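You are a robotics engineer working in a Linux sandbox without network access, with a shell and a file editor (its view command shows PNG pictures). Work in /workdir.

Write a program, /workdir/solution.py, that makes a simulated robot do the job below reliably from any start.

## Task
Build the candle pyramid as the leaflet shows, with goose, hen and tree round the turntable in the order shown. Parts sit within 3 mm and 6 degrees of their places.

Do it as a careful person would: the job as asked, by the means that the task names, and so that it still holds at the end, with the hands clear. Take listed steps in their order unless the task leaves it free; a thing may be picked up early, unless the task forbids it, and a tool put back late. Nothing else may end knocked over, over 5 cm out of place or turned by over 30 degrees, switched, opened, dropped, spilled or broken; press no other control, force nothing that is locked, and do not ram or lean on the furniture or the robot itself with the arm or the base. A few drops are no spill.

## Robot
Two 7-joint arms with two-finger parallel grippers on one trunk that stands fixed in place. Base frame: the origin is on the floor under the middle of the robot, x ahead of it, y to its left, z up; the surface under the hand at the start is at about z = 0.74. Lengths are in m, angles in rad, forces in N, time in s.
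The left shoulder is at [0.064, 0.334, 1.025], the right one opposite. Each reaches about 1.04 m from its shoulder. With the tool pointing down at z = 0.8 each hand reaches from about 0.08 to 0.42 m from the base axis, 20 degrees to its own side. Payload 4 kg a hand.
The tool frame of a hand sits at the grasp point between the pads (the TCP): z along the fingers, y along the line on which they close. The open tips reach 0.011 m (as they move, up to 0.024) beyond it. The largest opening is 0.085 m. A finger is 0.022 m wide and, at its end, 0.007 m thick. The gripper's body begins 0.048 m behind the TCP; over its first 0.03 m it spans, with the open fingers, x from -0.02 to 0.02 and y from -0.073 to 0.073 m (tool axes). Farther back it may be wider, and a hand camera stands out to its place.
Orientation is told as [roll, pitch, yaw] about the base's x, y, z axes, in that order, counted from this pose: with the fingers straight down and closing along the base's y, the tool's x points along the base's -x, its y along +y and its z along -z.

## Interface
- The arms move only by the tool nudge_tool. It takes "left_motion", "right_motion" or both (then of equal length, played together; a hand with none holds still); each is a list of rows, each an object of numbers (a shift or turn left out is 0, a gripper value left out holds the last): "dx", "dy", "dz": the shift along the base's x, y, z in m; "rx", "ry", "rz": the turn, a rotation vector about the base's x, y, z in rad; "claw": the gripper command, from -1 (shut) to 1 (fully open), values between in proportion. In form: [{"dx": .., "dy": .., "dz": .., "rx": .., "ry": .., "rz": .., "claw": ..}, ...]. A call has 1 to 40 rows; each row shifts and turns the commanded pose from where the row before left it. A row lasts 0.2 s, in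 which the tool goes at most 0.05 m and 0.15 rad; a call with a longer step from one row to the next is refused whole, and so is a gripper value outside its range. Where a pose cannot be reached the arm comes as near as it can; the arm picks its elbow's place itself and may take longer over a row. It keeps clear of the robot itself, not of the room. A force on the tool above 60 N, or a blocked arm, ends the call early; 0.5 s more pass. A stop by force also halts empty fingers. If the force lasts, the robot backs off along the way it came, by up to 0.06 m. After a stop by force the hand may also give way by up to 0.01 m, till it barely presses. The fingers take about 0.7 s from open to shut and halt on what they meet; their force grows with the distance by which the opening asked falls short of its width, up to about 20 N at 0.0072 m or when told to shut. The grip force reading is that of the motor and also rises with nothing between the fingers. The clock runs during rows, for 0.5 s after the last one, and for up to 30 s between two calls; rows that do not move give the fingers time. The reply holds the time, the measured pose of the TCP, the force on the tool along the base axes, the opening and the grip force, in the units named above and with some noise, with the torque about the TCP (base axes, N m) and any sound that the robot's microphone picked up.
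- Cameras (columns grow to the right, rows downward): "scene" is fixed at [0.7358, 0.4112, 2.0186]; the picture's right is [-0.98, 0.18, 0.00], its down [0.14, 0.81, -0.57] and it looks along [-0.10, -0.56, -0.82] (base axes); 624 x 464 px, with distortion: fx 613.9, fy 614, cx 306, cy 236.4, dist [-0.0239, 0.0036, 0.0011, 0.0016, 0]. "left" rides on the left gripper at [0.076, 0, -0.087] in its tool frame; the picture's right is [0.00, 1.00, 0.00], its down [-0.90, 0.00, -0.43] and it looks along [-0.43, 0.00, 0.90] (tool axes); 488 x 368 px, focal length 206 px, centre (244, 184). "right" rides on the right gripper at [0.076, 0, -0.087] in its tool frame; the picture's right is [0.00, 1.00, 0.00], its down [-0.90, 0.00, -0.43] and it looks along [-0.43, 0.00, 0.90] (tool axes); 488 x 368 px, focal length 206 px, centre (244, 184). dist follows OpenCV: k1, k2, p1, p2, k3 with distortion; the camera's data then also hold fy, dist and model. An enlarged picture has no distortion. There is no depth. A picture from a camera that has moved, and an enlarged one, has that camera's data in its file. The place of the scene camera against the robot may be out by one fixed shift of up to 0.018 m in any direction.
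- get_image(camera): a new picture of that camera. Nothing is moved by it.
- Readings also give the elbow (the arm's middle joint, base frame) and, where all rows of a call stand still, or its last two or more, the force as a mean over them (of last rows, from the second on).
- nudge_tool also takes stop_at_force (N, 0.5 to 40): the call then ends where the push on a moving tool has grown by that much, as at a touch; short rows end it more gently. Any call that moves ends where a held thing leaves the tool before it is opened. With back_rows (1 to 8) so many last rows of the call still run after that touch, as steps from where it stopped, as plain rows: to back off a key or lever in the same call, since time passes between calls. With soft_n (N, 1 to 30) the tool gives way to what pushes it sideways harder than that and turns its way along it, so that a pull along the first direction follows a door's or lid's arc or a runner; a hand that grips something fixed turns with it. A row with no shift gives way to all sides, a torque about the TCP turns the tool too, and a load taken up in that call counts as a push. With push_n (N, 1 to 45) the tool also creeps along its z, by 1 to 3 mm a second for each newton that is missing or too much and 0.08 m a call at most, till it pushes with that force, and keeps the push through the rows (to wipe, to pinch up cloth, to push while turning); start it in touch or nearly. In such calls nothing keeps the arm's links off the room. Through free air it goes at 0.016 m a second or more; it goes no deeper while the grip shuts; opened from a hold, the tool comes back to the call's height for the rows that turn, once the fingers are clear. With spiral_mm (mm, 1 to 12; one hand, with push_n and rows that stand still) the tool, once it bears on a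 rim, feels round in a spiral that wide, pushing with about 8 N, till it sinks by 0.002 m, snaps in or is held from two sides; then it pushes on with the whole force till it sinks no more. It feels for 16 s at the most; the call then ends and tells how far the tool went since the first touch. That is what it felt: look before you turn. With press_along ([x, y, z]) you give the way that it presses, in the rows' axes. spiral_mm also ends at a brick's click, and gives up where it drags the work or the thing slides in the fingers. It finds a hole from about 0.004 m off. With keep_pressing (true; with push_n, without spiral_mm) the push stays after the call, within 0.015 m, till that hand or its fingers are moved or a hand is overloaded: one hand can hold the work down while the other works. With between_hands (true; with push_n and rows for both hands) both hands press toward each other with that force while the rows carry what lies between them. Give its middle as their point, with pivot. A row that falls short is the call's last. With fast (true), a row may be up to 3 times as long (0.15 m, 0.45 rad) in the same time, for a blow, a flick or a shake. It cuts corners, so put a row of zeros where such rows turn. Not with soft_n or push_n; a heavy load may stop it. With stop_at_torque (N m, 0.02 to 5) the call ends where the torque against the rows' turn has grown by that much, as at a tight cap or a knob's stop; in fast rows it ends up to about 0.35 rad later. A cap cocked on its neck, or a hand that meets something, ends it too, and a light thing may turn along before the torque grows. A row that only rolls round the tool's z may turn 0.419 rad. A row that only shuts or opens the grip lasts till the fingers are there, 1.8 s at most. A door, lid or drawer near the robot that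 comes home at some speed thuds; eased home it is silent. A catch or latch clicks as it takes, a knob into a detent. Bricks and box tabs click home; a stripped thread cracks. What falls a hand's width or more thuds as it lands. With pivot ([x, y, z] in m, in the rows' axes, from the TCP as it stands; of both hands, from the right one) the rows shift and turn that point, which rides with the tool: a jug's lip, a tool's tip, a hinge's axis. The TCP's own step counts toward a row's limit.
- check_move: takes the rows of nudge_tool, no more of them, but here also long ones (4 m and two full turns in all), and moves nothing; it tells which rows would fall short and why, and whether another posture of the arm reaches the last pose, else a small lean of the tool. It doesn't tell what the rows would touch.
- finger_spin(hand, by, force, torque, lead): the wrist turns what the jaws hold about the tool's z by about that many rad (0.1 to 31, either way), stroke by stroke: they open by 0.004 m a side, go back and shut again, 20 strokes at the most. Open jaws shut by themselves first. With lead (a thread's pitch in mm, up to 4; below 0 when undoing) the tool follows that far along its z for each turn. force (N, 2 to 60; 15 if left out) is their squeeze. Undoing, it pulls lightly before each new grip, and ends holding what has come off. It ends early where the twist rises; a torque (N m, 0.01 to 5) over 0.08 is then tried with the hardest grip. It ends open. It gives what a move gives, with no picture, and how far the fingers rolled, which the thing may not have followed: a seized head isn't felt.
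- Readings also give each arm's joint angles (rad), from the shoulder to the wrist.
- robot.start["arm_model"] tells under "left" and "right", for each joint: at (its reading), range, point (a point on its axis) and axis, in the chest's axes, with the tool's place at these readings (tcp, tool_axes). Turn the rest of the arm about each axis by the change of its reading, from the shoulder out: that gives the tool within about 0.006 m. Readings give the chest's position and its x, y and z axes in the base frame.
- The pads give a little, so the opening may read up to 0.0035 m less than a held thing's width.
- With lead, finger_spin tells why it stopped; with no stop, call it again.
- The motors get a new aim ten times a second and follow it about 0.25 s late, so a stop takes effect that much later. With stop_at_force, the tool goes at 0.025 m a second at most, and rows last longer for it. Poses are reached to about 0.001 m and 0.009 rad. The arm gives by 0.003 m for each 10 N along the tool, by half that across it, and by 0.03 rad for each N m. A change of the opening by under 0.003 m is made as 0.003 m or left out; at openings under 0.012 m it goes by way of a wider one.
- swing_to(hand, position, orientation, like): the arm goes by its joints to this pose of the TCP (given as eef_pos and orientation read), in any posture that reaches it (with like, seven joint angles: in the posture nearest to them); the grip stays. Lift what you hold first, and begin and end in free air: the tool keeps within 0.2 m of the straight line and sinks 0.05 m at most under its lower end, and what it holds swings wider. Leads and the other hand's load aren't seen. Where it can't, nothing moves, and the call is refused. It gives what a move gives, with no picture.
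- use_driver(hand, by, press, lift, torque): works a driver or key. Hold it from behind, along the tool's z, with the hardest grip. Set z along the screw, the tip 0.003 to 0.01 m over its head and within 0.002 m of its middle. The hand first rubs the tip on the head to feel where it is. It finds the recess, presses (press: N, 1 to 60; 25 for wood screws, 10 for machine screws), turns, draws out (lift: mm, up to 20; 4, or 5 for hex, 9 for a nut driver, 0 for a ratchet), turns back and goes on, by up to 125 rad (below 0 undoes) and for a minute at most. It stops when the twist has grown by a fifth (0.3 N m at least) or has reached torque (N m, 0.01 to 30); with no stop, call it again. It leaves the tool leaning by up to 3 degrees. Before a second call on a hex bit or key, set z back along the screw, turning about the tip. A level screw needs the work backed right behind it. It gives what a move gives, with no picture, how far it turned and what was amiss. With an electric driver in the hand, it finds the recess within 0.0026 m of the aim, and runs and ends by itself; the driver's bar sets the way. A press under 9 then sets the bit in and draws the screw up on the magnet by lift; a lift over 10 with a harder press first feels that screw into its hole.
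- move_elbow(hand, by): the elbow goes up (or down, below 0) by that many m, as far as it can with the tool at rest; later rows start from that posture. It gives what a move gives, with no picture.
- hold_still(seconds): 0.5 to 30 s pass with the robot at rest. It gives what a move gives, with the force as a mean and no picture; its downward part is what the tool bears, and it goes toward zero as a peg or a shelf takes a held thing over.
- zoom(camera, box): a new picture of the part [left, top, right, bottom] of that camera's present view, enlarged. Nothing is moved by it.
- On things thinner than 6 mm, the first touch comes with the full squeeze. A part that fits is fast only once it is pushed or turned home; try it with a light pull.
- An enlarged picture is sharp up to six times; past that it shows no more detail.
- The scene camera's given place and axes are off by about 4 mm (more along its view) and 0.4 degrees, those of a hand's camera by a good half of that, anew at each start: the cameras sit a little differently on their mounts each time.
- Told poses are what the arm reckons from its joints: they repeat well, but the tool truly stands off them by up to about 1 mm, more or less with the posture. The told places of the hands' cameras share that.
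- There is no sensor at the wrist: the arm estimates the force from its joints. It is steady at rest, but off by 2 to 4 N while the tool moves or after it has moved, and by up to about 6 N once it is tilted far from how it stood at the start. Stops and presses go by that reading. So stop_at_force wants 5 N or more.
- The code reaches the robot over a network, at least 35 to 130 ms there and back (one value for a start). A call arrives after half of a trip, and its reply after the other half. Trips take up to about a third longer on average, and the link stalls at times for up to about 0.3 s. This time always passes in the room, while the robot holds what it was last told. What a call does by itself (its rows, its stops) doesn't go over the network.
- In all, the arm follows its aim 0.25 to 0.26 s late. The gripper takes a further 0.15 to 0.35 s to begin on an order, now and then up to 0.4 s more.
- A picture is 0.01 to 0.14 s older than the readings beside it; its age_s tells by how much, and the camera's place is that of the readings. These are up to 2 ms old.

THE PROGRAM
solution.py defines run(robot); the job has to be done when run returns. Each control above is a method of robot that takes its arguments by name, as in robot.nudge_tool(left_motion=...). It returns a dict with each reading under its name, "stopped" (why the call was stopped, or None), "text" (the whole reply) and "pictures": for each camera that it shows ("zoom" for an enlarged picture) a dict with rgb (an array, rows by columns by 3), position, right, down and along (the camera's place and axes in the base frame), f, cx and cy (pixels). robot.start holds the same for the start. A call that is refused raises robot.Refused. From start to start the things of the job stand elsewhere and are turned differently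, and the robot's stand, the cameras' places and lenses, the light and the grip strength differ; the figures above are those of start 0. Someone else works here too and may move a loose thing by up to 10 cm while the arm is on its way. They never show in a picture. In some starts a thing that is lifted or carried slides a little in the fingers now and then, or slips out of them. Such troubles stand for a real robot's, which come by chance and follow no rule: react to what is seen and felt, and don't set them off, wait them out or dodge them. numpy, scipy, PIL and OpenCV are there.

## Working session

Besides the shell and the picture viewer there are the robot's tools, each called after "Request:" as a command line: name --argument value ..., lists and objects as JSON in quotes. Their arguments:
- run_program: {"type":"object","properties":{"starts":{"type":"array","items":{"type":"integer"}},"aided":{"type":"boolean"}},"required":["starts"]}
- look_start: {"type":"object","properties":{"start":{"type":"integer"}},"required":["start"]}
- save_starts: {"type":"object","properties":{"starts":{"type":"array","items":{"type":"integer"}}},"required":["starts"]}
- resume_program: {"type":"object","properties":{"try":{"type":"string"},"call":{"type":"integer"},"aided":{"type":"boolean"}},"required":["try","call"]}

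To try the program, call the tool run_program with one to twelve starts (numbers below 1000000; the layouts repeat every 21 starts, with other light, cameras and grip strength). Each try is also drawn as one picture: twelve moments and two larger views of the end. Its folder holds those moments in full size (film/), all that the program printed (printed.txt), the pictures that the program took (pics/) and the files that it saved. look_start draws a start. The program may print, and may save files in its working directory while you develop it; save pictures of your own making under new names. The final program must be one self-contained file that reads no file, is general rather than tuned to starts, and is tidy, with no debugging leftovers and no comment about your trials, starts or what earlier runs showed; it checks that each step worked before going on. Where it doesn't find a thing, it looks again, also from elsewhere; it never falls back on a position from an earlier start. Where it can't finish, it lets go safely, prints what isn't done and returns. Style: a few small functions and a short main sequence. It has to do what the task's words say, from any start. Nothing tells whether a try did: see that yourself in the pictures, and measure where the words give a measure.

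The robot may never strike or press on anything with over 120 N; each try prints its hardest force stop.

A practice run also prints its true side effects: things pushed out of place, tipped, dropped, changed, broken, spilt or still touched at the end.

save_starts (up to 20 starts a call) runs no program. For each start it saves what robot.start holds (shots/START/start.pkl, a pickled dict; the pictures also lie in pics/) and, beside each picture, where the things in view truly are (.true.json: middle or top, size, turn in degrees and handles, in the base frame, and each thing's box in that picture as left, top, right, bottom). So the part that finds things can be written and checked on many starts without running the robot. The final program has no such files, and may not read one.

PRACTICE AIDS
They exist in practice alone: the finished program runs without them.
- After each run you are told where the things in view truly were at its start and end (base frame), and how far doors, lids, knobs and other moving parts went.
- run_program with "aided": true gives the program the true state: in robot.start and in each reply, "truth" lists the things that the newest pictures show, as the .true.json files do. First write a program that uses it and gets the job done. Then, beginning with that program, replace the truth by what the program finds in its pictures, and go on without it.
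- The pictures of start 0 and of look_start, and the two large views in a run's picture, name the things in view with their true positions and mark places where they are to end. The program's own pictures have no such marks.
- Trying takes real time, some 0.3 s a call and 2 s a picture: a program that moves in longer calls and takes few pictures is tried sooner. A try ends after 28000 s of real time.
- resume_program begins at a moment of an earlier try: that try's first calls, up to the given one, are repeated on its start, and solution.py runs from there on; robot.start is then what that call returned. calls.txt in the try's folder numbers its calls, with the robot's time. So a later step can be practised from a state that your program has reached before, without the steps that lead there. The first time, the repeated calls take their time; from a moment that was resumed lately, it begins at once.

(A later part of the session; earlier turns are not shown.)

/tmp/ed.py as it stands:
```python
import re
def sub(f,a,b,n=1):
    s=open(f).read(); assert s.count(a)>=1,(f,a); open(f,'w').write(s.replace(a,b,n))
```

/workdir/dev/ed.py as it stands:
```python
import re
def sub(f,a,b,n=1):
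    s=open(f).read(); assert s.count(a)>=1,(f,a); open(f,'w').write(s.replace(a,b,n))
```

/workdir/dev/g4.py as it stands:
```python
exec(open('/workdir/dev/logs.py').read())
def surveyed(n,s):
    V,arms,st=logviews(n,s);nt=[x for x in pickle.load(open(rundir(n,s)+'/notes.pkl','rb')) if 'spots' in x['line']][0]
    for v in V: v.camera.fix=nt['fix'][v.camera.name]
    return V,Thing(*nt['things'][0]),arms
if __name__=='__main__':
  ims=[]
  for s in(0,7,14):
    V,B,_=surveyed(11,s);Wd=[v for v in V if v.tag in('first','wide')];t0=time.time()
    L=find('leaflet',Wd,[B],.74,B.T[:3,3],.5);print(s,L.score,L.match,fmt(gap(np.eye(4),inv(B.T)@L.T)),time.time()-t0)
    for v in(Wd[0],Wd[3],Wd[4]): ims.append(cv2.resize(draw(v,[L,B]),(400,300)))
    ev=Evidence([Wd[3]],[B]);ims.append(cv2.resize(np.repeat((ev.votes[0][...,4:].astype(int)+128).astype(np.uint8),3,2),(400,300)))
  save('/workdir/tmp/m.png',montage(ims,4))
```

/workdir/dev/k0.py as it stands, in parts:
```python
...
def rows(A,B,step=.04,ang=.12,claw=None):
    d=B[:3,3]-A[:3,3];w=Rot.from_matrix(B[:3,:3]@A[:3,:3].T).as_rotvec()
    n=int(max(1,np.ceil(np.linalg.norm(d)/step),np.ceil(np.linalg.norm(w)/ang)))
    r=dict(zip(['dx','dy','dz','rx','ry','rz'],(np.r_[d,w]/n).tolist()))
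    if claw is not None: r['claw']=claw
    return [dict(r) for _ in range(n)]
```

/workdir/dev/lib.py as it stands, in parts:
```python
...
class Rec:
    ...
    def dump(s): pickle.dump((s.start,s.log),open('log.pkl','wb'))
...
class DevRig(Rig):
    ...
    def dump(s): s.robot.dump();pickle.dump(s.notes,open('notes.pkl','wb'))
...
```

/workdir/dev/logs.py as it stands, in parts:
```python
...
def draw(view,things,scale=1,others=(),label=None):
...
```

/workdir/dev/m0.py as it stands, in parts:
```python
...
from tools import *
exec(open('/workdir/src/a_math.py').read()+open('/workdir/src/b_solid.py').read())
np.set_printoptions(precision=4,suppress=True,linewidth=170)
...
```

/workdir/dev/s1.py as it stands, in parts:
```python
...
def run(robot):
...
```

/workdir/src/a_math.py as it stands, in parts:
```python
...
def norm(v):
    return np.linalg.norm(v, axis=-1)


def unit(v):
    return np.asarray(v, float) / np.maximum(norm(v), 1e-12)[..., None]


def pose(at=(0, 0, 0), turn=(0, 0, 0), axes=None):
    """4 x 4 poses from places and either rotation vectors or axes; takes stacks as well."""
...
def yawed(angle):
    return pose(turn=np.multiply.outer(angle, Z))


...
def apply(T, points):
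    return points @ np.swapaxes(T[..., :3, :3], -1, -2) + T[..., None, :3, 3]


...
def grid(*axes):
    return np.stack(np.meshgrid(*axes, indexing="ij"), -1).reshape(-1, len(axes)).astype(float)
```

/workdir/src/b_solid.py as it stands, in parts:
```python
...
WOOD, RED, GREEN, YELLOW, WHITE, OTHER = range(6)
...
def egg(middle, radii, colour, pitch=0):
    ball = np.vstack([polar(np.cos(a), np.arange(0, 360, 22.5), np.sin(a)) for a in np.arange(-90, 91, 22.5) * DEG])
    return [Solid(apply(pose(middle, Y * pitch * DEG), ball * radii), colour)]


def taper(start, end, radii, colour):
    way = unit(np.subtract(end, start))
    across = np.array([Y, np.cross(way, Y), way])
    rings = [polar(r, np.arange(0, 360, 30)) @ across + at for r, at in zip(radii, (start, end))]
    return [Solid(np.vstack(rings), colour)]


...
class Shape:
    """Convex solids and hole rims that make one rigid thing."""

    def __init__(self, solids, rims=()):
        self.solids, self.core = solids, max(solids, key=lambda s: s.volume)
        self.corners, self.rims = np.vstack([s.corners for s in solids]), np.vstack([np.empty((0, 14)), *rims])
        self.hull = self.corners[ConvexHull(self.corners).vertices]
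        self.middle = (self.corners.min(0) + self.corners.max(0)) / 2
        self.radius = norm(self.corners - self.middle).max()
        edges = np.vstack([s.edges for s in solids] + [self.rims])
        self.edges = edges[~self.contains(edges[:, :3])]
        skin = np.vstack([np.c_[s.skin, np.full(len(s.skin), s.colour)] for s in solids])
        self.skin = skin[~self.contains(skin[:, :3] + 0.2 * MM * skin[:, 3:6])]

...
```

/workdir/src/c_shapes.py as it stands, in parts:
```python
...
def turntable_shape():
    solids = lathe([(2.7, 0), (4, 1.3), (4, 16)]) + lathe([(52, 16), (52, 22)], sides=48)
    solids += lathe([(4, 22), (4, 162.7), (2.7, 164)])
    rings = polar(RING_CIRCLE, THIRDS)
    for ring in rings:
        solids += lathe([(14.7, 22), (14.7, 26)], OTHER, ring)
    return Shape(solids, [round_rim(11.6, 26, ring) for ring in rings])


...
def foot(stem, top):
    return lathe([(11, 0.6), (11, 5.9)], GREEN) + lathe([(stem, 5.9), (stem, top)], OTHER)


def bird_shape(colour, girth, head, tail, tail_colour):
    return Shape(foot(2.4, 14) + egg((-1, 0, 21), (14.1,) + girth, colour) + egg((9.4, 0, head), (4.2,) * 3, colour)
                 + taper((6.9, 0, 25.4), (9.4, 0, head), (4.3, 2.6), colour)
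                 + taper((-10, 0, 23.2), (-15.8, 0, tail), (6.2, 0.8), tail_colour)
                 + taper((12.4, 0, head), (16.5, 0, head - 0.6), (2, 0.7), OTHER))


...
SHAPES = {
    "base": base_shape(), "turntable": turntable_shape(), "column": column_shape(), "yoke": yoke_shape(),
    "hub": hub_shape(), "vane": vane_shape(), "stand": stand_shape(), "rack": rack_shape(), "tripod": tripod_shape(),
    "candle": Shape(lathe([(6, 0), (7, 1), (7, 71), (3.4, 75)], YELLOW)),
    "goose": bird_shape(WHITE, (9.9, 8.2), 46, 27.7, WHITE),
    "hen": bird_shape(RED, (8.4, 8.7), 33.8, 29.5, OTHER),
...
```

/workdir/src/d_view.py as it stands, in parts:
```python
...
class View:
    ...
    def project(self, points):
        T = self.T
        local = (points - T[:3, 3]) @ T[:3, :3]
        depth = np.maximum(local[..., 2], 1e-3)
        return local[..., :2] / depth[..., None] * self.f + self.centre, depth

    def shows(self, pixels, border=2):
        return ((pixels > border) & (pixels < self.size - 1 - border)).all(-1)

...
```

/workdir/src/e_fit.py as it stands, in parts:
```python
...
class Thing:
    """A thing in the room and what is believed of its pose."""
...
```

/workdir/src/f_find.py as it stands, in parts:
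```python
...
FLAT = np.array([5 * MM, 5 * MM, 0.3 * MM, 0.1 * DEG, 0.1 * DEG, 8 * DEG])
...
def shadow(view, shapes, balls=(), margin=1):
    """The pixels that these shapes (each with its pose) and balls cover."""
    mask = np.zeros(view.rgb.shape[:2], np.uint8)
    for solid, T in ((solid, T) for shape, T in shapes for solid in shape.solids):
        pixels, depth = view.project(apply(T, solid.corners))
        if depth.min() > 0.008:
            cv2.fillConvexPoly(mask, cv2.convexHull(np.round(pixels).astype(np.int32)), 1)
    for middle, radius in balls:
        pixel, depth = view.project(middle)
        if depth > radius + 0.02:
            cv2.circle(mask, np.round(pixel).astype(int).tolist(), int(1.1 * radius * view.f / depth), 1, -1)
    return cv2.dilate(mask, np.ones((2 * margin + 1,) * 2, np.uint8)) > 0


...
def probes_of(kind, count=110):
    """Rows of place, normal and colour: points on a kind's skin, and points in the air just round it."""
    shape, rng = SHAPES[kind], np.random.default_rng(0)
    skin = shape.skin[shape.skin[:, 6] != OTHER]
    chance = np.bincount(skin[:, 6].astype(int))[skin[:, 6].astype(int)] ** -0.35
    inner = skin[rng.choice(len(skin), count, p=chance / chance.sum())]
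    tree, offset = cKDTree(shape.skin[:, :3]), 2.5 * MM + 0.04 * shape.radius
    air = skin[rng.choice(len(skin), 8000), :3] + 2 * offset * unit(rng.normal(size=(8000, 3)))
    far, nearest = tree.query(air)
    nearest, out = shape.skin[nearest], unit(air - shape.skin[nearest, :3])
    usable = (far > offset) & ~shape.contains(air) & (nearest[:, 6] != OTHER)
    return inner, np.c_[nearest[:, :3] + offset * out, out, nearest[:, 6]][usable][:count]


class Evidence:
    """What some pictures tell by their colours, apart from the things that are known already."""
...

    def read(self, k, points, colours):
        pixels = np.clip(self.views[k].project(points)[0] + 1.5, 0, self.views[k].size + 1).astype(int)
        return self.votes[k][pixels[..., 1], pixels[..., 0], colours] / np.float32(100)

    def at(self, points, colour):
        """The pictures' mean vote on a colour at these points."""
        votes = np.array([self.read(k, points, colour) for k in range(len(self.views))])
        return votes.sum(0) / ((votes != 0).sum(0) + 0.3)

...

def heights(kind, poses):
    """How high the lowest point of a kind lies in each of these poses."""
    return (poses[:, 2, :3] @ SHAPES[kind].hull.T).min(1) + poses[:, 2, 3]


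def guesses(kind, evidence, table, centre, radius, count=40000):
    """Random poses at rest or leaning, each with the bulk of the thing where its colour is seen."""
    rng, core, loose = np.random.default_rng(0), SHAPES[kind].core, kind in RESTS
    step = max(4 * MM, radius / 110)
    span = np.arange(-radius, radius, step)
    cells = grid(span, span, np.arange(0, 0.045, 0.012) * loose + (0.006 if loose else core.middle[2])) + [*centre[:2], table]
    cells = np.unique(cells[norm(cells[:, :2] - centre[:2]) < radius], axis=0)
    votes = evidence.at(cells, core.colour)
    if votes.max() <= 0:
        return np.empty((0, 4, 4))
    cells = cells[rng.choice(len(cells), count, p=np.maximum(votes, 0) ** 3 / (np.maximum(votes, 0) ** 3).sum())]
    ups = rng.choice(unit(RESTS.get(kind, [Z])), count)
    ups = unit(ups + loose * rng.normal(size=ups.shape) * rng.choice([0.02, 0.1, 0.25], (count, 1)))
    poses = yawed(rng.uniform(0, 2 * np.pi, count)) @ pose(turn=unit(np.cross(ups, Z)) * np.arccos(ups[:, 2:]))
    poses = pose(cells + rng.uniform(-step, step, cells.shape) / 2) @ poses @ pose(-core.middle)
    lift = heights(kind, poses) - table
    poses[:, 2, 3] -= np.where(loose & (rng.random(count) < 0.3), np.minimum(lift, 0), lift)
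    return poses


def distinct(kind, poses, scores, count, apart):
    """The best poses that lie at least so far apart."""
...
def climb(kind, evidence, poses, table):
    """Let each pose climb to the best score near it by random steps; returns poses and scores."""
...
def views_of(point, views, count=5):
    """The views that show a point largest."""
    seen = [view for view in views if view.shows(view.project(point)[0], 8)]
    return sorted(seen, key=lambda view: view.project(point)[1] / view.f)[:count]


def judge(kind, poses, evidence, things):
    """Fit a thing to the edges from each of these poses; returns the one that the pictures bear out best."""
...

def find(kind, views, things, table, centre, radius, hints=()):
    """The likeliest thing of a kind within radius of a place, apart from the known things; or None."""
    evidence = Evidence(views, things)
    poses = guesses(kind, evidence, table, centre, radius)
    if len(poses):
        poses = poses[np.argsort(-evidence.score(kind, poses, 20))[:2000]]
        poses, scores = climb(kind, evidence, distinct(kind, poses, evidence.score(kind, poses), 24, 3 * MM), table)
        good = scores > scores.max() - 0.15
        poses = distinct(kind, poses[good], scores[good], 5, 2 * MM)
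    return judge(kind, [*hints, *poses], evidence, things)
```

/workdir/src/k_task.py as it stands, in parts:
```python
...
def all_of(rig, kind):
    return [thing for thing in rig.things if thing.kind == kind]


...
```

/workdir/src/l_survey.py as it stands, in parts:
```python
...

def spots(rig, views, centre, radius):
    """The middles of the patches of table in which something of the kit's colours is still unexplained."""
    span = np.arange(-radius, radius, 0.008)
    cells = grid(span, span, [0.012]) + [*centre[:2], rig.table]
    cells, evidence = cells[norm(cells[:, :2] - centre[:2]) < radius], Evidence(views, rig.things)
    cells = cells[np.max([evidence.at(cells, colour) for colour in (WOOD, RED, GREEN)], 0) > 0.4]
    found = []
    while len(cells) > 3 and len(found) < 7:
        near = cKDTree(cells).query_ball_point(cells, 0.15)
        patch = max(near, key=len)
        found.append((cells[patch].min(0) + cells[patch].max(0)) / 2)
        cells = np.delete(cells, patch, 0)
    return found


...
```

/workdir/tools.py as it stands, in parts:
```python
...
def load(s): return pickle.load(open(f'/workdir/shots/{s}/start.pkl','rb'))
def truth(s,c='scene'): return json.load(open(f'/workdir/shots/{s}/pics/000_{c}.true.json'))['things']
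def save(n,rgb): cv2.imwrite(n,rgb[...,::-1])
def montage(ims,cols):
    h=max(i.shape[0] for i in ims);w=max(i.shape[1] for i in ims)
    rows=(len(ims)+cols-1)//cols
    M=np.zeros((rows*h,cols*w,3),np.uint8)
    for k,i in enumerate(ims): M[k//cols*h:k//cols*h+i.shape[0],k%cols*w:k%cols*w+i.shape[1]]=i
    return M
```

View /workdir/tmp/m.png

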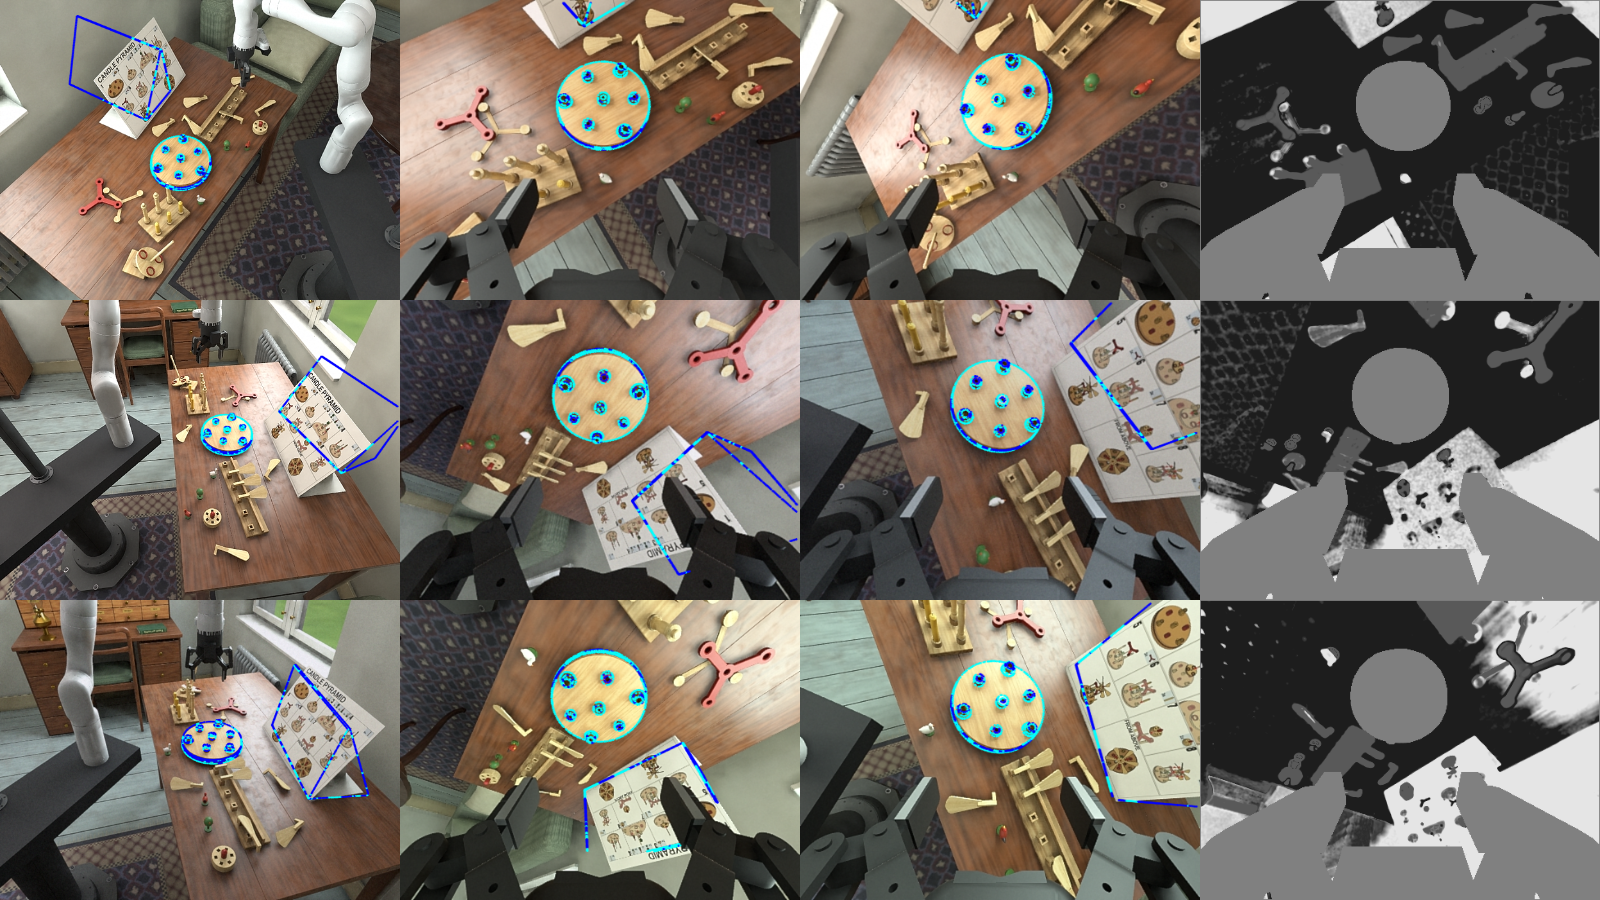

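```bash
cd /workdir; cat >> src/f_find.py <<'EOF'


def find_leaflet(views, things, table, centre):
    """The leaflet, by its foot: a white strip that faces the robot with bare table before and beside it."""
    span, step = np.arange(-70, 71), 0.008
    white = Evidence(views, things).at(grid(span, span, [0]) * step + [*centre[:2], table], WHITE).reshape(len(span), -1)
    strip = grid((0.008, 0.03), np.linspace(-0.2, 0.2, 11), [0])
    bare = np.vstack([strip * [-1, 1, 1], grid((0.005, 0.02, 0.035), (-0.225, -0.245, 0.225, 0.245), [0])])
    places, best = grid(span[30:-30], span[30:-30], [0]), (-np.inf, None)
    for turn in yawed(np.arctan2(centre[1], centre[0]) + np.arange(-75, 76, 2) * DEG):
        cells = [np.round(places[:, None] + apply(turn, p) / step).astype(int).clip(-70, 70) + 70 for p in (strip, bare)]
        inside, outside = (white[c[..., 0], c[..., 1]].mean(1) for c in cells)
        k = (inside - outside).argmax()
        best = max(best, (inside[k] - outside[k], pose(places[k] * step + [*centre[:2], table]) @ turn), key=lambda b: b[0])
    leaflet = Thing("leaflet", best[1])
    fit([leaflet], views, [FLAT * [1, 1, 1, 1, 1, 0.2]], things, 10 * MM)
    return leaflet
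EOF
sed -i "s/L=find('leaflet',Wd,\[B\],.74,B.T\[:3,3\],.5)/L=find_leaflet(Wd,[B],.74,B.T[:3,3])/" dev/g4.py; python3 dev/g4.py
cat > dev/g5.py <<'EOF'
exec(open('/workdir/dev/g4.py').read().split('if __name__')[0])
def mid(t):
    P=apply(t.T,t.shape.hull);return (P.min(0)+P.max(0))/2
def err(t,s):
    tr=[x for x in truth(s%21) if KIND[x['name']]==t.kind]
    if not tr: return '-'
    c=[apply(t.T,t.shape.middle[None])[0],mid(t)];return '%.0f'%(1000*min(norm(p-x['centre']) for x in tr for p in c))
def slots(kind,K):
    H=[]
    for t in K:
        if t.kind=='stand' and kind in('column','candle'): H+=[t.T@pose(p*MM) for p in grid((-30,30),(-55,0,55),[14.2])]
        if t.kind=='rack' and kind=='vane': H+=[t.T@pose((0,y*MM,33.6*MM),-3.2*DEG*X) for y in np.arange(-2.5,3)*55]
    return [T for T in H if all(norm(T[:3,3]-t.T[:3,3])>.01 for t in K if t.kind!='stand')]
if __name__=='__main__':
  for n,s in eval(sys.argv[1]):
    V,B,_=surveyed(n,s);Wd=[v for v in V if v.tag in('first','wide')];K=[B];K.append(find_leaflet(Wd,K,.74,B.T[:3,3]));V=[v for v in V if v.tag in('tile','base','wide')];out=[];t0=time.time()
    for kind in['rack','stand']+['column']*3+['candle']*3+['turntable','block','yoke','tripod','hub','tree','hen','goose']+['vane']*6:
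        if kind in('column','candle'): t=judge(kind,slots(kind,K),Evidence(V,K),K)
        else: t=find(kind,V,K,.74,B.T[:3,3],.62,slots(kind,K))
        if t is None: out.append(f'{kind} None');continue
        out.append(f'{kind[:4]} {t.score-t.match:.2f}+{t.match:.2f} e{err(t,s)}');K.append(t)
    print(s,round(time.time()-t0),'s',' | '.join(out));pickle.dump([(t.kind,t.T) for t in K],open(f'/workdir/tmp/world{s}.pkl','wb'))
EOF
python3 dev/g5.py "[(11,0)]" & python3 dev/g5.py "[(11,7)]"; wait
```

```text
0 0.0 0.7291820191599115 [202.0 244.5 0.2 | 0.1 -0.1 96.7] 1.7853713035583496
7 0.0 0.6802523047064531 [163.6 187.5 -0.2 | 0.0 0.2 86.0] 1.744964838027954
14 0.0 0.6367006487488415 [148.0 242.6 -1.5 | -0.0 0.1 89.8] 1.2524430751800537
7 179 s rack 0.40+0.54 e- | stan 0.48+0.76 e- | colu 0.41+0.76 e1 | colu 0.35+0.74 e2 | colu 0.33+0.74 e1 | cand 0.07+0.73 e1 | cand 0.02+0.75 e1 | cand -0.01+0.71 e1 | turn 0.40+0.66 e2 | bloc 0.41+0.62 e- | yoke 0.89+0.87 e0 | trip 0.22+0.73 e- | hub 0.47+0.67 e1 | tree 0.58+0.64 e3 | hen 0.28+0.34 e8 | goos 0.37+0.29 e745 | vane 0.79+0.80 e137 | vane 0.80+0.80 e1 | vane 0.76+0.71 e264 | vane 0.43+0.79 e6 | vane 0.44+0.76 e59 | vane 0.46+0.66 e7
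0 180 s rack 0.45+0.60 e- | stan 0.49+0.63 e- | colu 0.42+0.70 e3 | colu 0.30+0.77 e2 | colu 0.31+0.72 e3 | cand 0.07+0.82 e3 | cand -0.01+0.83 e3 | cand 0.03+0.77 e2 | turn 0.40+0.31 e36 | bloc 0.33+0.24 e- | yoke 0.70+0.85 e3 | trip 0.59+0.76 e- | hub 0.60+0.88 e1 | tree 0.56+0.85 e3 | hen 0.58+0.51 e9 | goos 0.51+0.11 e696 | vane 0.85+0.91 e2 | vane 0.86+0.83 e142 | vane 0.82+0.61 e194 | vane 0.71+0.72 e5 | vane 0.56+0.83 e2 | vane 0.43+0.60 e704
```

View /workdir/tmp/m.png

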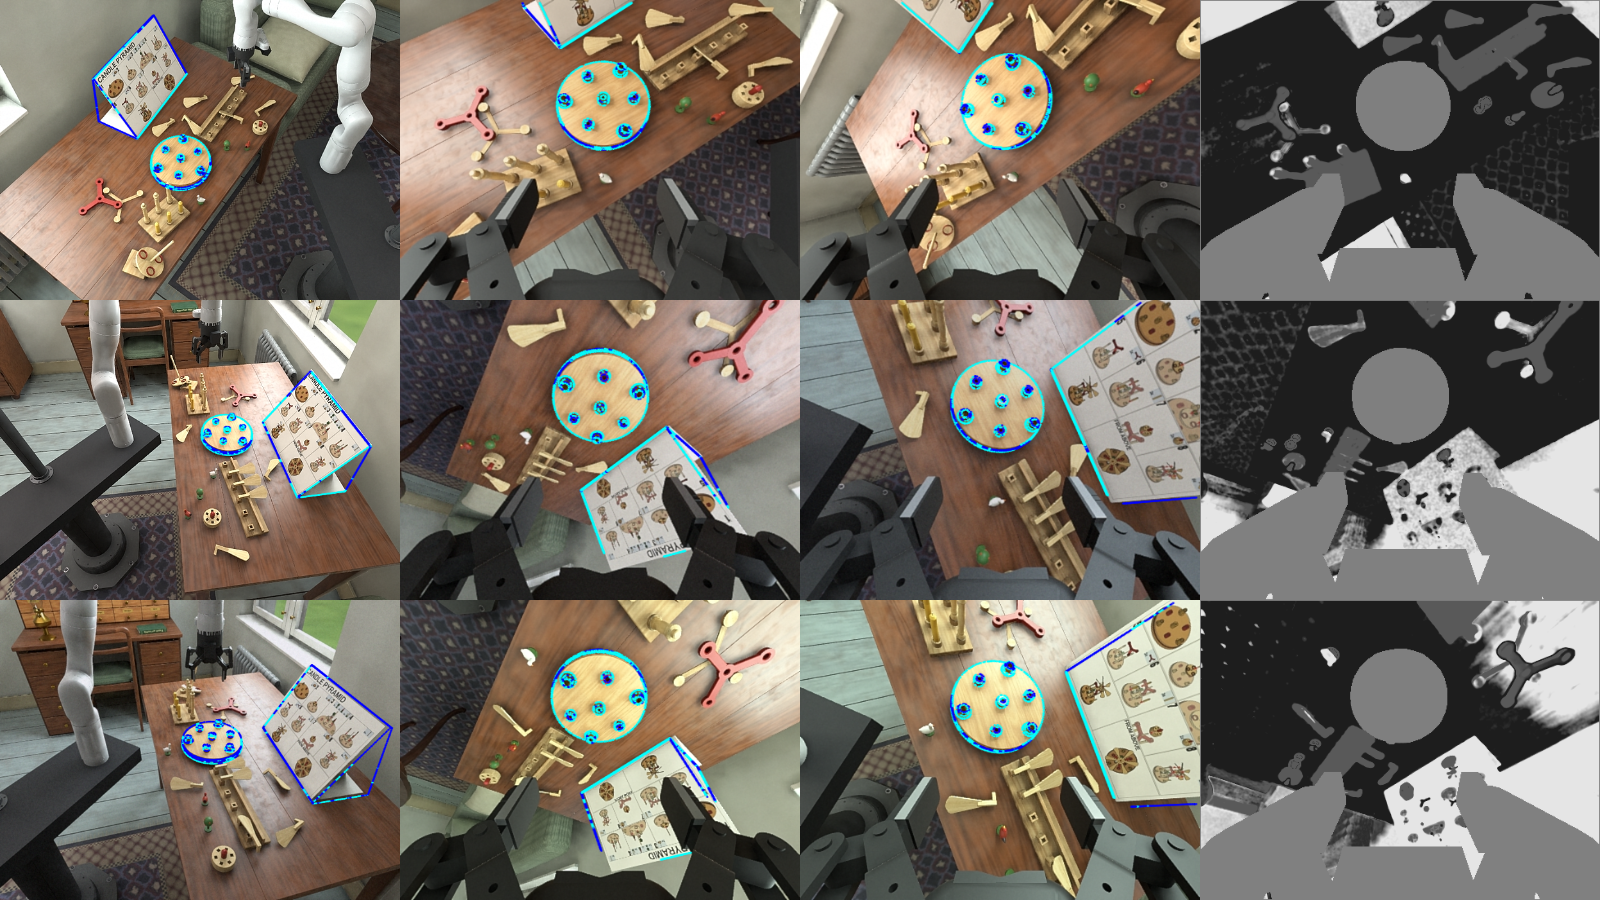

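```bash
cd /workdir; cat > /tmp/pr.py <<'EOF'
import cProfile,pstats,sys
sys.argv=sys.argv[1:]
cProfile.run(compile(open(sys.argv[0]).read(),sys.argv[0],'exec'),'/tmp/prof')
p=pstats.Stats('/tmp/prof');rows=sorted(((v[3],v[2],v[0],k[2],k[0].split('/')[-1]) for k,v in p.stats.items()),reverse=True)
for r in rows[2:26]: print('%.1f %.1f %d %s %s'%r)
EOF
cp /tmp/pr.py dev/pr.py; cat > dev/g6.py <<'EOF'
exec(open('/workdir/dev/g5.py').read().split('if __name__==\'__main__\':\n  for')[0])
for n,s in eval(sys.argv[1]):
  for tags in(('tile','base','scene'),('tile','base','scene','close')):
    V,B,arms=surveyed(n,s);K=[Thing(*x) for x in pickle.load(open(f'/workdir/tmp/world{s}.pkl','rb'))];big=[t for t in K if t.kind in('base','rack','stand','column')];t0=time.time()
    V=[v for v in V if v.tag in tags]
    for r in(6,3): fit(big,V,[FLAT if t.kind not in RESTS else FREE for t in big],K,r*MM,True)
    cams={v.camera.name:v.camera for v in V}
    print(s,len(V),[f'{t.match:.2f}' for t in big],B.T[:3,3],big[0].T[:3,3],*[k[0]+fmt(gap(np.eye(4),c.fix)) for k,c in sorted(cams.items())],round(time.time()-t0))
EOF
export OPENBLAS_NUM_THREADS=1; python3 dev/pr.py dev/g5.py "[(11,14)]" & python3 dev/g6.py "[(11,0),(11,7)]"; wait
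```

```text
0 33 ['0.76', '0.72', '0.80', '0.74', '0.74', '0.71'] [ 0.6506 -0.4375  0.7396] [ 0.6506 -0.4384  0.7399] l[0.4 -1.5 -0.4 | 0.2 -0.0 0.1] r[-1.2 -0.5 4.6 | -0.1 -0.2 0.0] s[-3.2 -3.7 -5.4 | 0.3 0.1 -0.1] 15
0 37 ['0.77', '0.73', '0.79', '0.74', '0.74', '0.72'] [ 0.6506 -0.4375  0.7396] [ 0.6506 -0.4383  0.7397] l[1.0 -2.3 -0.3 | 0.1 -0.1 0.1] r[-1.2 -0.4 4.9 | -0.1 -0.2 0.0] s[-3.0 -4.0 -5.3 | 0.3 0.0 -0.1] 20
7 37 ['0.81', '0.79', '0.86', '0.78', '0.73', '0.76'] [0.4162 0.6425 0.7398] [0.4168 0.6417 0.7396] l[-0.8 0.0 1.7 | 0.1 -0.4 0.1] r[0.0 0.0 0.0 | 0.0 0.0 0.0] s[2.2 0.5 0.2 | -0.3 -0.2 0.2] 17
7 41 ['0.81', '0.79', '0.86', '0.77', '0.73', '0.76'] [0.4162 0.6425 0.7398] [0.4167 0.6418 0.7397] l[-0.8 0.1 1.7 | 0.1 -0.4 0.1] r[0.6 0.5 0.7 | 0.1 -0.2 0.3] s[2.3 0.5 0.1 | -0.3 -0.2 0.2] 21
14 87 s rack 0.52+0.33 e- | stan 0.56+0.56 e- | colu 0.38+0.67 e1 | colu 0.22+0.61 e1 | colu 0.27+0.51 e2 | cand 0.26+0.67 e3 | cand 0.06+0.74 e1 | cand 0.03+0.76 e2 | turn 0.34+0.22 e62 | bloc 0.24+0.12 e- | yoke 0.41+0.69 e30 | trip 0.43+0.69 e- | hub 0.46+0.74 e4 | tree 0.55+0.48 e2 | hen 0.14+0.56 e3 | goos 0.32+0.27 e526 | vane 0.64+0.71 e167 | vane 0.61+0.72 e8 | vane 0.58+0.45 e139 | vane 0.45+0.46 e10 | vane 0.41+0.73 e6 | vane 0.45+0.07 e589
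82.1 0.0 16 find f_find.py
47.5 5.9 313 score f_find.py
31.7 6.3 22477 read f_find.py
28.2 0.0 22 judge f_find.py
27.2 0.3 148 fit e_fit.py
21.6 21.2 107850 project d_view.py
16.1 0.0 16 climb f_find.py
14.9 1.0 4891 contour d_view.py
11.7 1.4 4864 in_sight d_view.py
9.9 9.6 122172 apply a_math.py
8.0 1.5 4420 find_edges d_view.py
7.3 3.9 13804 hides b_solid.py
7.2 7.2 510199 <method 'reduce' of 'numpy.ufunc' objects> ~
7.0 0.5 16 guesses f_find.py
6.7 0.4 458591 _wrapfunc fromnumeric.py
5.9 0.3 130828 clip fromnumeric.py
5.6 0.1 130980 <method 'clip' of 'numpy.ndarray' objects> ~
5.5 5.5 130980 _clip _methods.py
5.3 0.0 23 __init__ f_find.py
5.3 1.6 777 votes_of f_find.py
3.9 0.2 4420 <built-in method builtins.sum> ~
3.8 0.0 17 at f_find.py
3.7 0.0 148 match e_fit.py
3.7 1.2 26520 <genexpr> d_view.py
```

```bash
cd /workdir; python3 - <<'EOF'
exec(open('/workdir/dev/ed.py').read())
f='/workdir/src/b_solid.py'
sub(f,"""        skin = np.vstack([np.c_[s.skin, np.full(len(s.skin), s.colour)] for s in solids])
""","""        skin = np.vstack([np.c_[s.skin, np.tile([s.colour, k], (len(s.skin), 1))] for k, s in enumerate(solids)])
        if rims:
            near = self.rims[cKDTree(self.rims[:, :3]).query(skin[:, :3])[1]]
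            inward = skin[:, :3] - near[:, :3]
            skin[(abs(inward[:, 2]) < 0.1 * MM) & (np.cross(inward, near[:, 3:6])[:, 2] > 0), 6] = OTHER
""")
sub(f,"def __init__(self, solids, rims=()):\n        self.solids, self.core = solids, max(solids, key=lambda s: s.volume)","def __init__(self, solids, rims=(), core=None):\n        self.solids, self.core = solids, core or max(solids, key=lambda s: s.volume)")
f='/workdir/src/c_shapes.py'
sub(f,"(14.7, 26)], OTHER, ring)","(14.7, 26)], RED, ring)")
sub(f,"""    return Shape(foot(2.4, 14) + egg((-1, 0, 21), (14.1,) + girth, colour) + egg((9.4, 0, head), (4.2,) * 3, colour)
                 + taper((6.9, 0, 25.4), (9.4, 0, head), (4.3, 2.6), colour)
                 + taper((-10, 0, 23.2), (-15.8, 0, tail), (6.2, 0.8), tail_colour)
                 + taper((12.4, 0, head), (16.5, 0, head - 0.6), (2, 0.7), OTHER))
""","""    solids = foot(2.4, 14) + egg((-1, 0, 21), (14.1,) + girth, colour) + egg((9.4, 0, head), (4.2,) * 3, colour)
    solids += taper((6.9, 0, 25.4), (9.4, 0, head), (4.3, 2.6), colour)
    solids += taper((-10, 0, 23.2), (-15.8, 0, tail), (6.2, 0.8), tail_colour)
    solids += taper((12.4, 0, head), (16.5, 0, head - 0.6), (2, 0.7), OTHER)
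    return Shape(solids, core=solids[0] if colour == WHITE else None)
""")
f='/workdir/src/f_find.py'
sub(f,"    chance = np.bincount(skin[:, 6].astype(int))[skin[:, 6].astype(int)] ** -0.35\n","    chance = np.bincount(skin[:, 7].astype(int))[skin[:, 7].astype(int)] ** -0.4\n")
s=open(f).read()
a=s.index("    def read(self, k, points");b=s.index("def heights(")
s=s[:a]+'''    def read(self, k, poses, points, colours):
        """The votes of one view on points, with their colours, that ride with each of these poses."""
        view, votes = self.views[k], self.votes[k]
        lens = np.array([[view.f, 0, view.centre[0] + 1.5], [0, view.f, view.centre[1] + 1.5], [0, 0, 1]])
        rows = (lens @ inv(view.T)[:3] @ poses).astype(np.float32).transpose(1, 0, 2)
        x, y, depth = rows @ np.c_[points, np.ones(len(points))].T.astype(np.float32)
        scale = 1 / np.maximum(depth, np.float32(MM))
        x, y = ((v * scale).clip(0, size + 1).astype(np.int32) for v, size in zip((x, y), view.size.tolist()))
        return votes.ravel().take((y * votes.shape[1] + x) * votes.shape[2] + np.int32(colours)) * np.float32(0.01)

    def at(self, points, colour):
        """The pictures' mean vote on a colour at these points; weak where few of them can tell."""
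        votes = np.vstack([self.read(k, np.eye(4)[None], points, colour) for k in range(len(self.views))])
        return votes.sum(0) / ((votes != 0).sum(0) + 0.3 * len(self.views) ** 0.5)

    def score(self, kind, poses, count=None):
        """How well each pose of a kind fills out a patch of its colours, with none to spare (1 at best)."""
        sums = np.zeros((2, 2, len(poses)))
        middles = poses[:, :3, :3] @ SHAPES[kind].middle + poses[:, :3, 3]
        for k, view in enumerate(self.views):
            i = np.nonzero(view.shows(view.project(middles)[0], -20))[0]
            to_eye = np.einsum("ij,ijk->ik", unit(view.T[:3, 3] - middles[i]), poses[i, :3, :3]).astype(np.float32)
            for outer, probes in enumerate(probes_of(kind) if len(i) else ()):
                probes = probes[:count].astype(np.float32)
                votes, facing = self.read(k, poses[i], probes[:, :3], probes[:, 6]), to_eye @ probes[:, 3:6].T
                weights = np.maximum(1 - 2 * abs(facing) if outer else facing, 0) * (votes != 0)
                sums[outer][:, i] += (weights * (np.maximum(votes, 0) if outer else votes)).mean(1), weights.mean(1)
        inside, outside = sums[:, 0] / (sums[:, 1] + [[0.06 * len(self.views) ** 0.5], [0.01]])
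        return inside - 0.7 * outside


'''+s[b:]
open(f,'w').write(s)
sub(f,"""    votes = evidence.at(cells, core.colour)
    if votes.max() <= 0:
        return np.empty((0, 4, 4))
    cells = cells[rng.choice(len(cells), count, p=np.maximum(votes, 0) ** 3 / (np.maximum(votes, 0) ** 3).sum())]
""","""    chance = evidence.at(cells, core.colour)
    chance = np.maximum(chance - min(0.1, chance.max() - 0.5), 0) ** 3 * (chance != 0) + 1e-12
    cells = cells[rng.choice(len(cells), count, p=chance / chance.sum())]
""")
sub(f,"count=40000","count=20000")
sub(f,"""    if len(poses):
        poses = poses[np.argsort(-evidence.score(kind, poses, 20))[:2000]]
        poses, scores = climb(kind, evidence, distinct(kind, poses, evidence.score(kind, poses), 24, 3 * MM), table)
        good = scores > scores.max() - 0.15
        poses = distinct(kind, poses[good], scores[good], 5, 2 * MM)
    return judge(kind, [*hints, *poses], evidence, things)
""","""    poses = poses[np.argsort(-evidence.score(kind, poses, 40))[:2000]]
    poses, scores = climb(kind, evidence, distinct(kind, poses, evidence.score(kind, poses), 20, 3 * MM), table)
    good = scores > scores.max() - 0.15
    poses = distinct(kind, poses[good], scores[good], 4, 2 * MM)
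    if kind in ("rack", "goose", "hen"):
        middle = SHAPES[kind].middle * X * (kind == "rack")
        poses = np.vstack([poses, poses[:2] @ pose(middle, np.pi * Z) @ pose(-middle)])
    return judge(kind, poses, evidence, things)
""")
sub(f,", centre, radius, hints=()):\n    \"\"\"The likeliest thing of a kind within radius of a place, apart from the known things; or None.",", centre, radius):\n    \"\"\"The likeliest thing of a kind within radius of a place, apart from the known things.")
sub(f,"""    for solid, T in ((solid, T) for shape, T in shapes for solid in shape.solids):
""","""    for shape, T in shapes:
        pixel, depth = view.project(apply(T, shape.middle[None])[0])
        for solid in shape.solids if depth < 2 * shape.radius or view.shows(pixel, -2 * shape.radius * view.f / depth) else ():
""")
sub(f,"""        pixels, depth = view.project(apply(T, solid.corners))
        if depth.min() > 0.008:
            cv2.fill""","""            pixels, depth = view.project(apply(T, solid.corners))
            if depth.min() > 0.008:
                cv2.fill""")
EOF
cat >> src/l_survey.py <<'EOF'


# Where the holders keep their parts: kind of holder, kinds of part, poses in the holder's frame.
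SLOTS = {"stand": (("column", "candle"), pose(grid((-30, 30), (-55, 0, 55), [14.2]) * MM)),
         "rack": (("vane",), pose(grid([0], np.arange(-2.5, 3) * 55, [33.6]) * MM, -3.2 * DEG * X))}


def add_found(rig, kind, views, centre):
    thing = find(kind, views, rig.things, rig.table, centre, 0.62)
    rig.note("found", thing, thing.score)
    rig.things.append(thing)
    return thing


def fill_slots(rig, holder, views):
    """Add the parts that are seen standing in a holder."""
    kinds, slots = SLOTS[holder.kind]
    evidence = Evidence(views, rig.things)
    for T in holder.T @ slots:
        thing = max((judge(kind, [T], evidence, rig.things) for kind in kinds), key=lambda t: t.score)
        rig.note("slot", thing, thing.score, gap(T, thing.T))
        if thing.match > 0.5 and norm(gap(T, thing.T)[:3]) < 4 * MM:
            rig.things.append(thing)


def take_stock(rig, views, close):
    """Find the holders, correct the cameras on them, and find all the rest."""
    base = rig.things[0]
    holders = [add_found(rig, kind, views, base.T[:3, 3]) for kind in SLOTS]
    for reach in (6 * MM, 3 * MM):
        fit([base] + holders, close, [FLAT] * 3, rig.things, reach, calibrate=True)
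    rig.note("calib", base, *holders, *[gap(np.eye(4), c.fix) for c in dict.fromkeys(v.camera for v in close)])
    for holder in holders:
        fill_slots(rig, holder, views)
    for kind, count in KIT.items():
        for _ in range(count - len(all_of(rig, kind))):
            add_found(rig, kind, views, base.T[:3, 3])


KIT = {"turntable": 1, "block": 1, "yoke": 1, "tripod": 1, "hub": 1, "vane": 6, "column": 3, "candle": 3,
       "tree": 1, "hen": 1, "goose": 1}
EOF
cat > dev/g5.py <<'EOF'
exec(open('/workdir/dev/g4.py').read().split('if __name__')[0])
def mid(t):
    P=apply(t.T,t.shape.hull);return (P.min(0)+P.max(0))/2
def err(t,s):
    tr=[x for x in truth(s%21) if KIND[x['name']]==t.kind]
    if not tr: return '-'
    c=[apply(t.T,t.shape.middle[None])[0],mid(t)];return '%.0f'%(1000*min(norm(p-x['centre']) for x in tr for p in c))
class Stub:
    def __init__(s): s.table=.74;s.lines=[]
    def note(s,*a): s.lines.append(' '.join(map(fmt,a)))
def overlay(V,K,name):
    ims=[];used=set()
    for t in K:
        if t.kind in('base','leaflet','column','candle'): continue
        m=apply(t.T,t.shape.middle[None])[0];vs=views_of(m,V,1)
        if not vs: continue
        v=vs[0];p,d=v.project(m);r=int(1.2*t.shape.radius*v.f/d)+4;im=np.pad(draw(v,[t],2,K),((2*r,2*r),(2*r,2*r),(0,0)));p=(2*p+2*r).astype(int)
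        im=cv2.resize(im[p[1]-2*r:p[1]+2*r,p[0]-2*r:p[0]+2*r],(200,200),interpolation=cv2.INTER_AREA);cv2.putText(im,f'{t.kind} {t.match:.2f}',(3,14),0,.5,(0,255,0),1);ims.append(im)
    save(name,montage(ims,8))
if __name__=='__main__':
  for n,s in eval(sys.argv[1]):
    V,B,_=surveyed(n,s);Wd=[v for v in V if v.tag in('first','wide')];rig=Stub();K=rig.things=[B];t0=time.time();K.append(find_leaflet(Wd,K,.74,B.T[:3,3]))
    close=[v for v in V if v.tag in('tile','base','scene')];take_stock(rig,close+Wd,close)
    print(s,round(time.time()-t0),'s',' | '.join(f'{t.kind[:4]} {t.score-t.match:.2f}+{t.match:.2f} e{err(t,s)}' for t in K[2:]));pickle.dump([(t.kind,t.T) for t in K],open(f'/workdir/tmp/world{s}.pkl','wb'))
    open(f'/workdir/tmp/stock{s}.txt','w').write('\n'.join(rig.lines));overlay(close,K,f'/workdir/tmp/o{s}.png')
EOF
export OPENBLAS_NUM_THREADS=1; python3 dev/pr.py dev/g5.py "[(11,14)]" | head -12 & python3 dev/g5.py "[(11,0),(11,7)]"; wait; python3 -c "
import cv2,numpy as np
cv2.imwrite('/workdir/tmp/m.png',np.vstack([cv2.imread(f'/workdir/tmp/o{s}.png') for s in(0,7,14)]))"
```

```text
14 62 s stan 0.47+0.45 e- | rack 0.25+0.60 e- | colu 0.30+0.57 e2 | colu 0.17+0.67 e1 | colu 0.25+0.71 e1 | vane 0.31+0.54 e3 | turn 0.17+0.08 e639 | bloc 0.49+0.66 e- | yoke 0.47+0.92 e32 | trip 0.31+0.66 e- | hub 0.26+0.17 e309 | vane 0.45+0.73 e171 | vane 0.41+0.68 e10 | vane 0.40+0.40 e144 | vane 0.31+0.15 e588 | vane 0.25+0.37 e484 | cand 0.31+0.36 e18 | cand 0.05+0.50 e15 | cand 0.05+0.47 e10 | tree 0.45+0.55 e1 | hen 0.15+0.60 e3 | goos 0.38+0.25 e511
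59.8 0.0 1 take_stock l_survey.py
46.3 0.0 18 add_found l_survey.py
46.3 0.0 18 find f_find.py
30.5 0.3 106 fit e_fit.py
20.9 0.0 36 judge f_find.py
16.4 3.8 293 score f_find.py
15.1 1.4 4828 contour d_view.py
12.1 5.5 9933 read f_find.py
10.7 1.2 4031 in_sight d_view.py
7.7 1.4 3661 find_edges d_view.py
7.5 0.4 18 guesses f_find.py
0 47 s stan 0.35+0.71 e- | rack 0.07+0.69 e- | cand 0.02+0.81 e0 | cand -0.01+0.82 e1 | cand 0.06+0.84 e1 | colu 0.21+0.73 e1 | colu 0.24+0.77 e1 | colu 0.27+0.69 e1 | turn 0.04+0.20 e56 | bloc 0.41+0.10 e- | yoke 0.61+0.89 e32 | trip 0.58+0.75 e- | hub 0.57+0.89 e2 | vane 0.81+0.86 e143 | vane 0.84+0.72 e191 | vane 0.70+0.77 e1 | vane 0.61+0.85 e1 | vane 0.36+0.35 e317 | vane 0.31+0.27 e603 | tree 0.57+0.86 e1 | hen 0.49+0.53 e4 | goos 0.22+0.18 e832
7 53 s stan 0.48+0.77 e- | rack 0.35+0.50 e- | cand 0.04+0.86 e1 | cand -0.00+0.80 e1 | cand 0.11+0.81 e1 | colu 0.24+0.78 e1 | colu 0.23+0.74 e1 | colu 0.21+0.74 e1 | turn 0.27+0.82 e2 | bloc 0.33+0.40 e- | yoke 0.78+0.91 e31 | trip 0.22+0.78 e- | hub 0.59+0.94 e1 | vane 0.81+0.88 e131 | vane 0.82+0.85 e263 | vane 0.78+0.89 e2 | vane 0.48+0.86 e57 | vane 0.34+0.81 e2 | vane 0.35+0.78 e1 | tree 0.51+0.87 e1 | hen 0.33+0.81 e2 | goos 0.13+0.09 e743
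```

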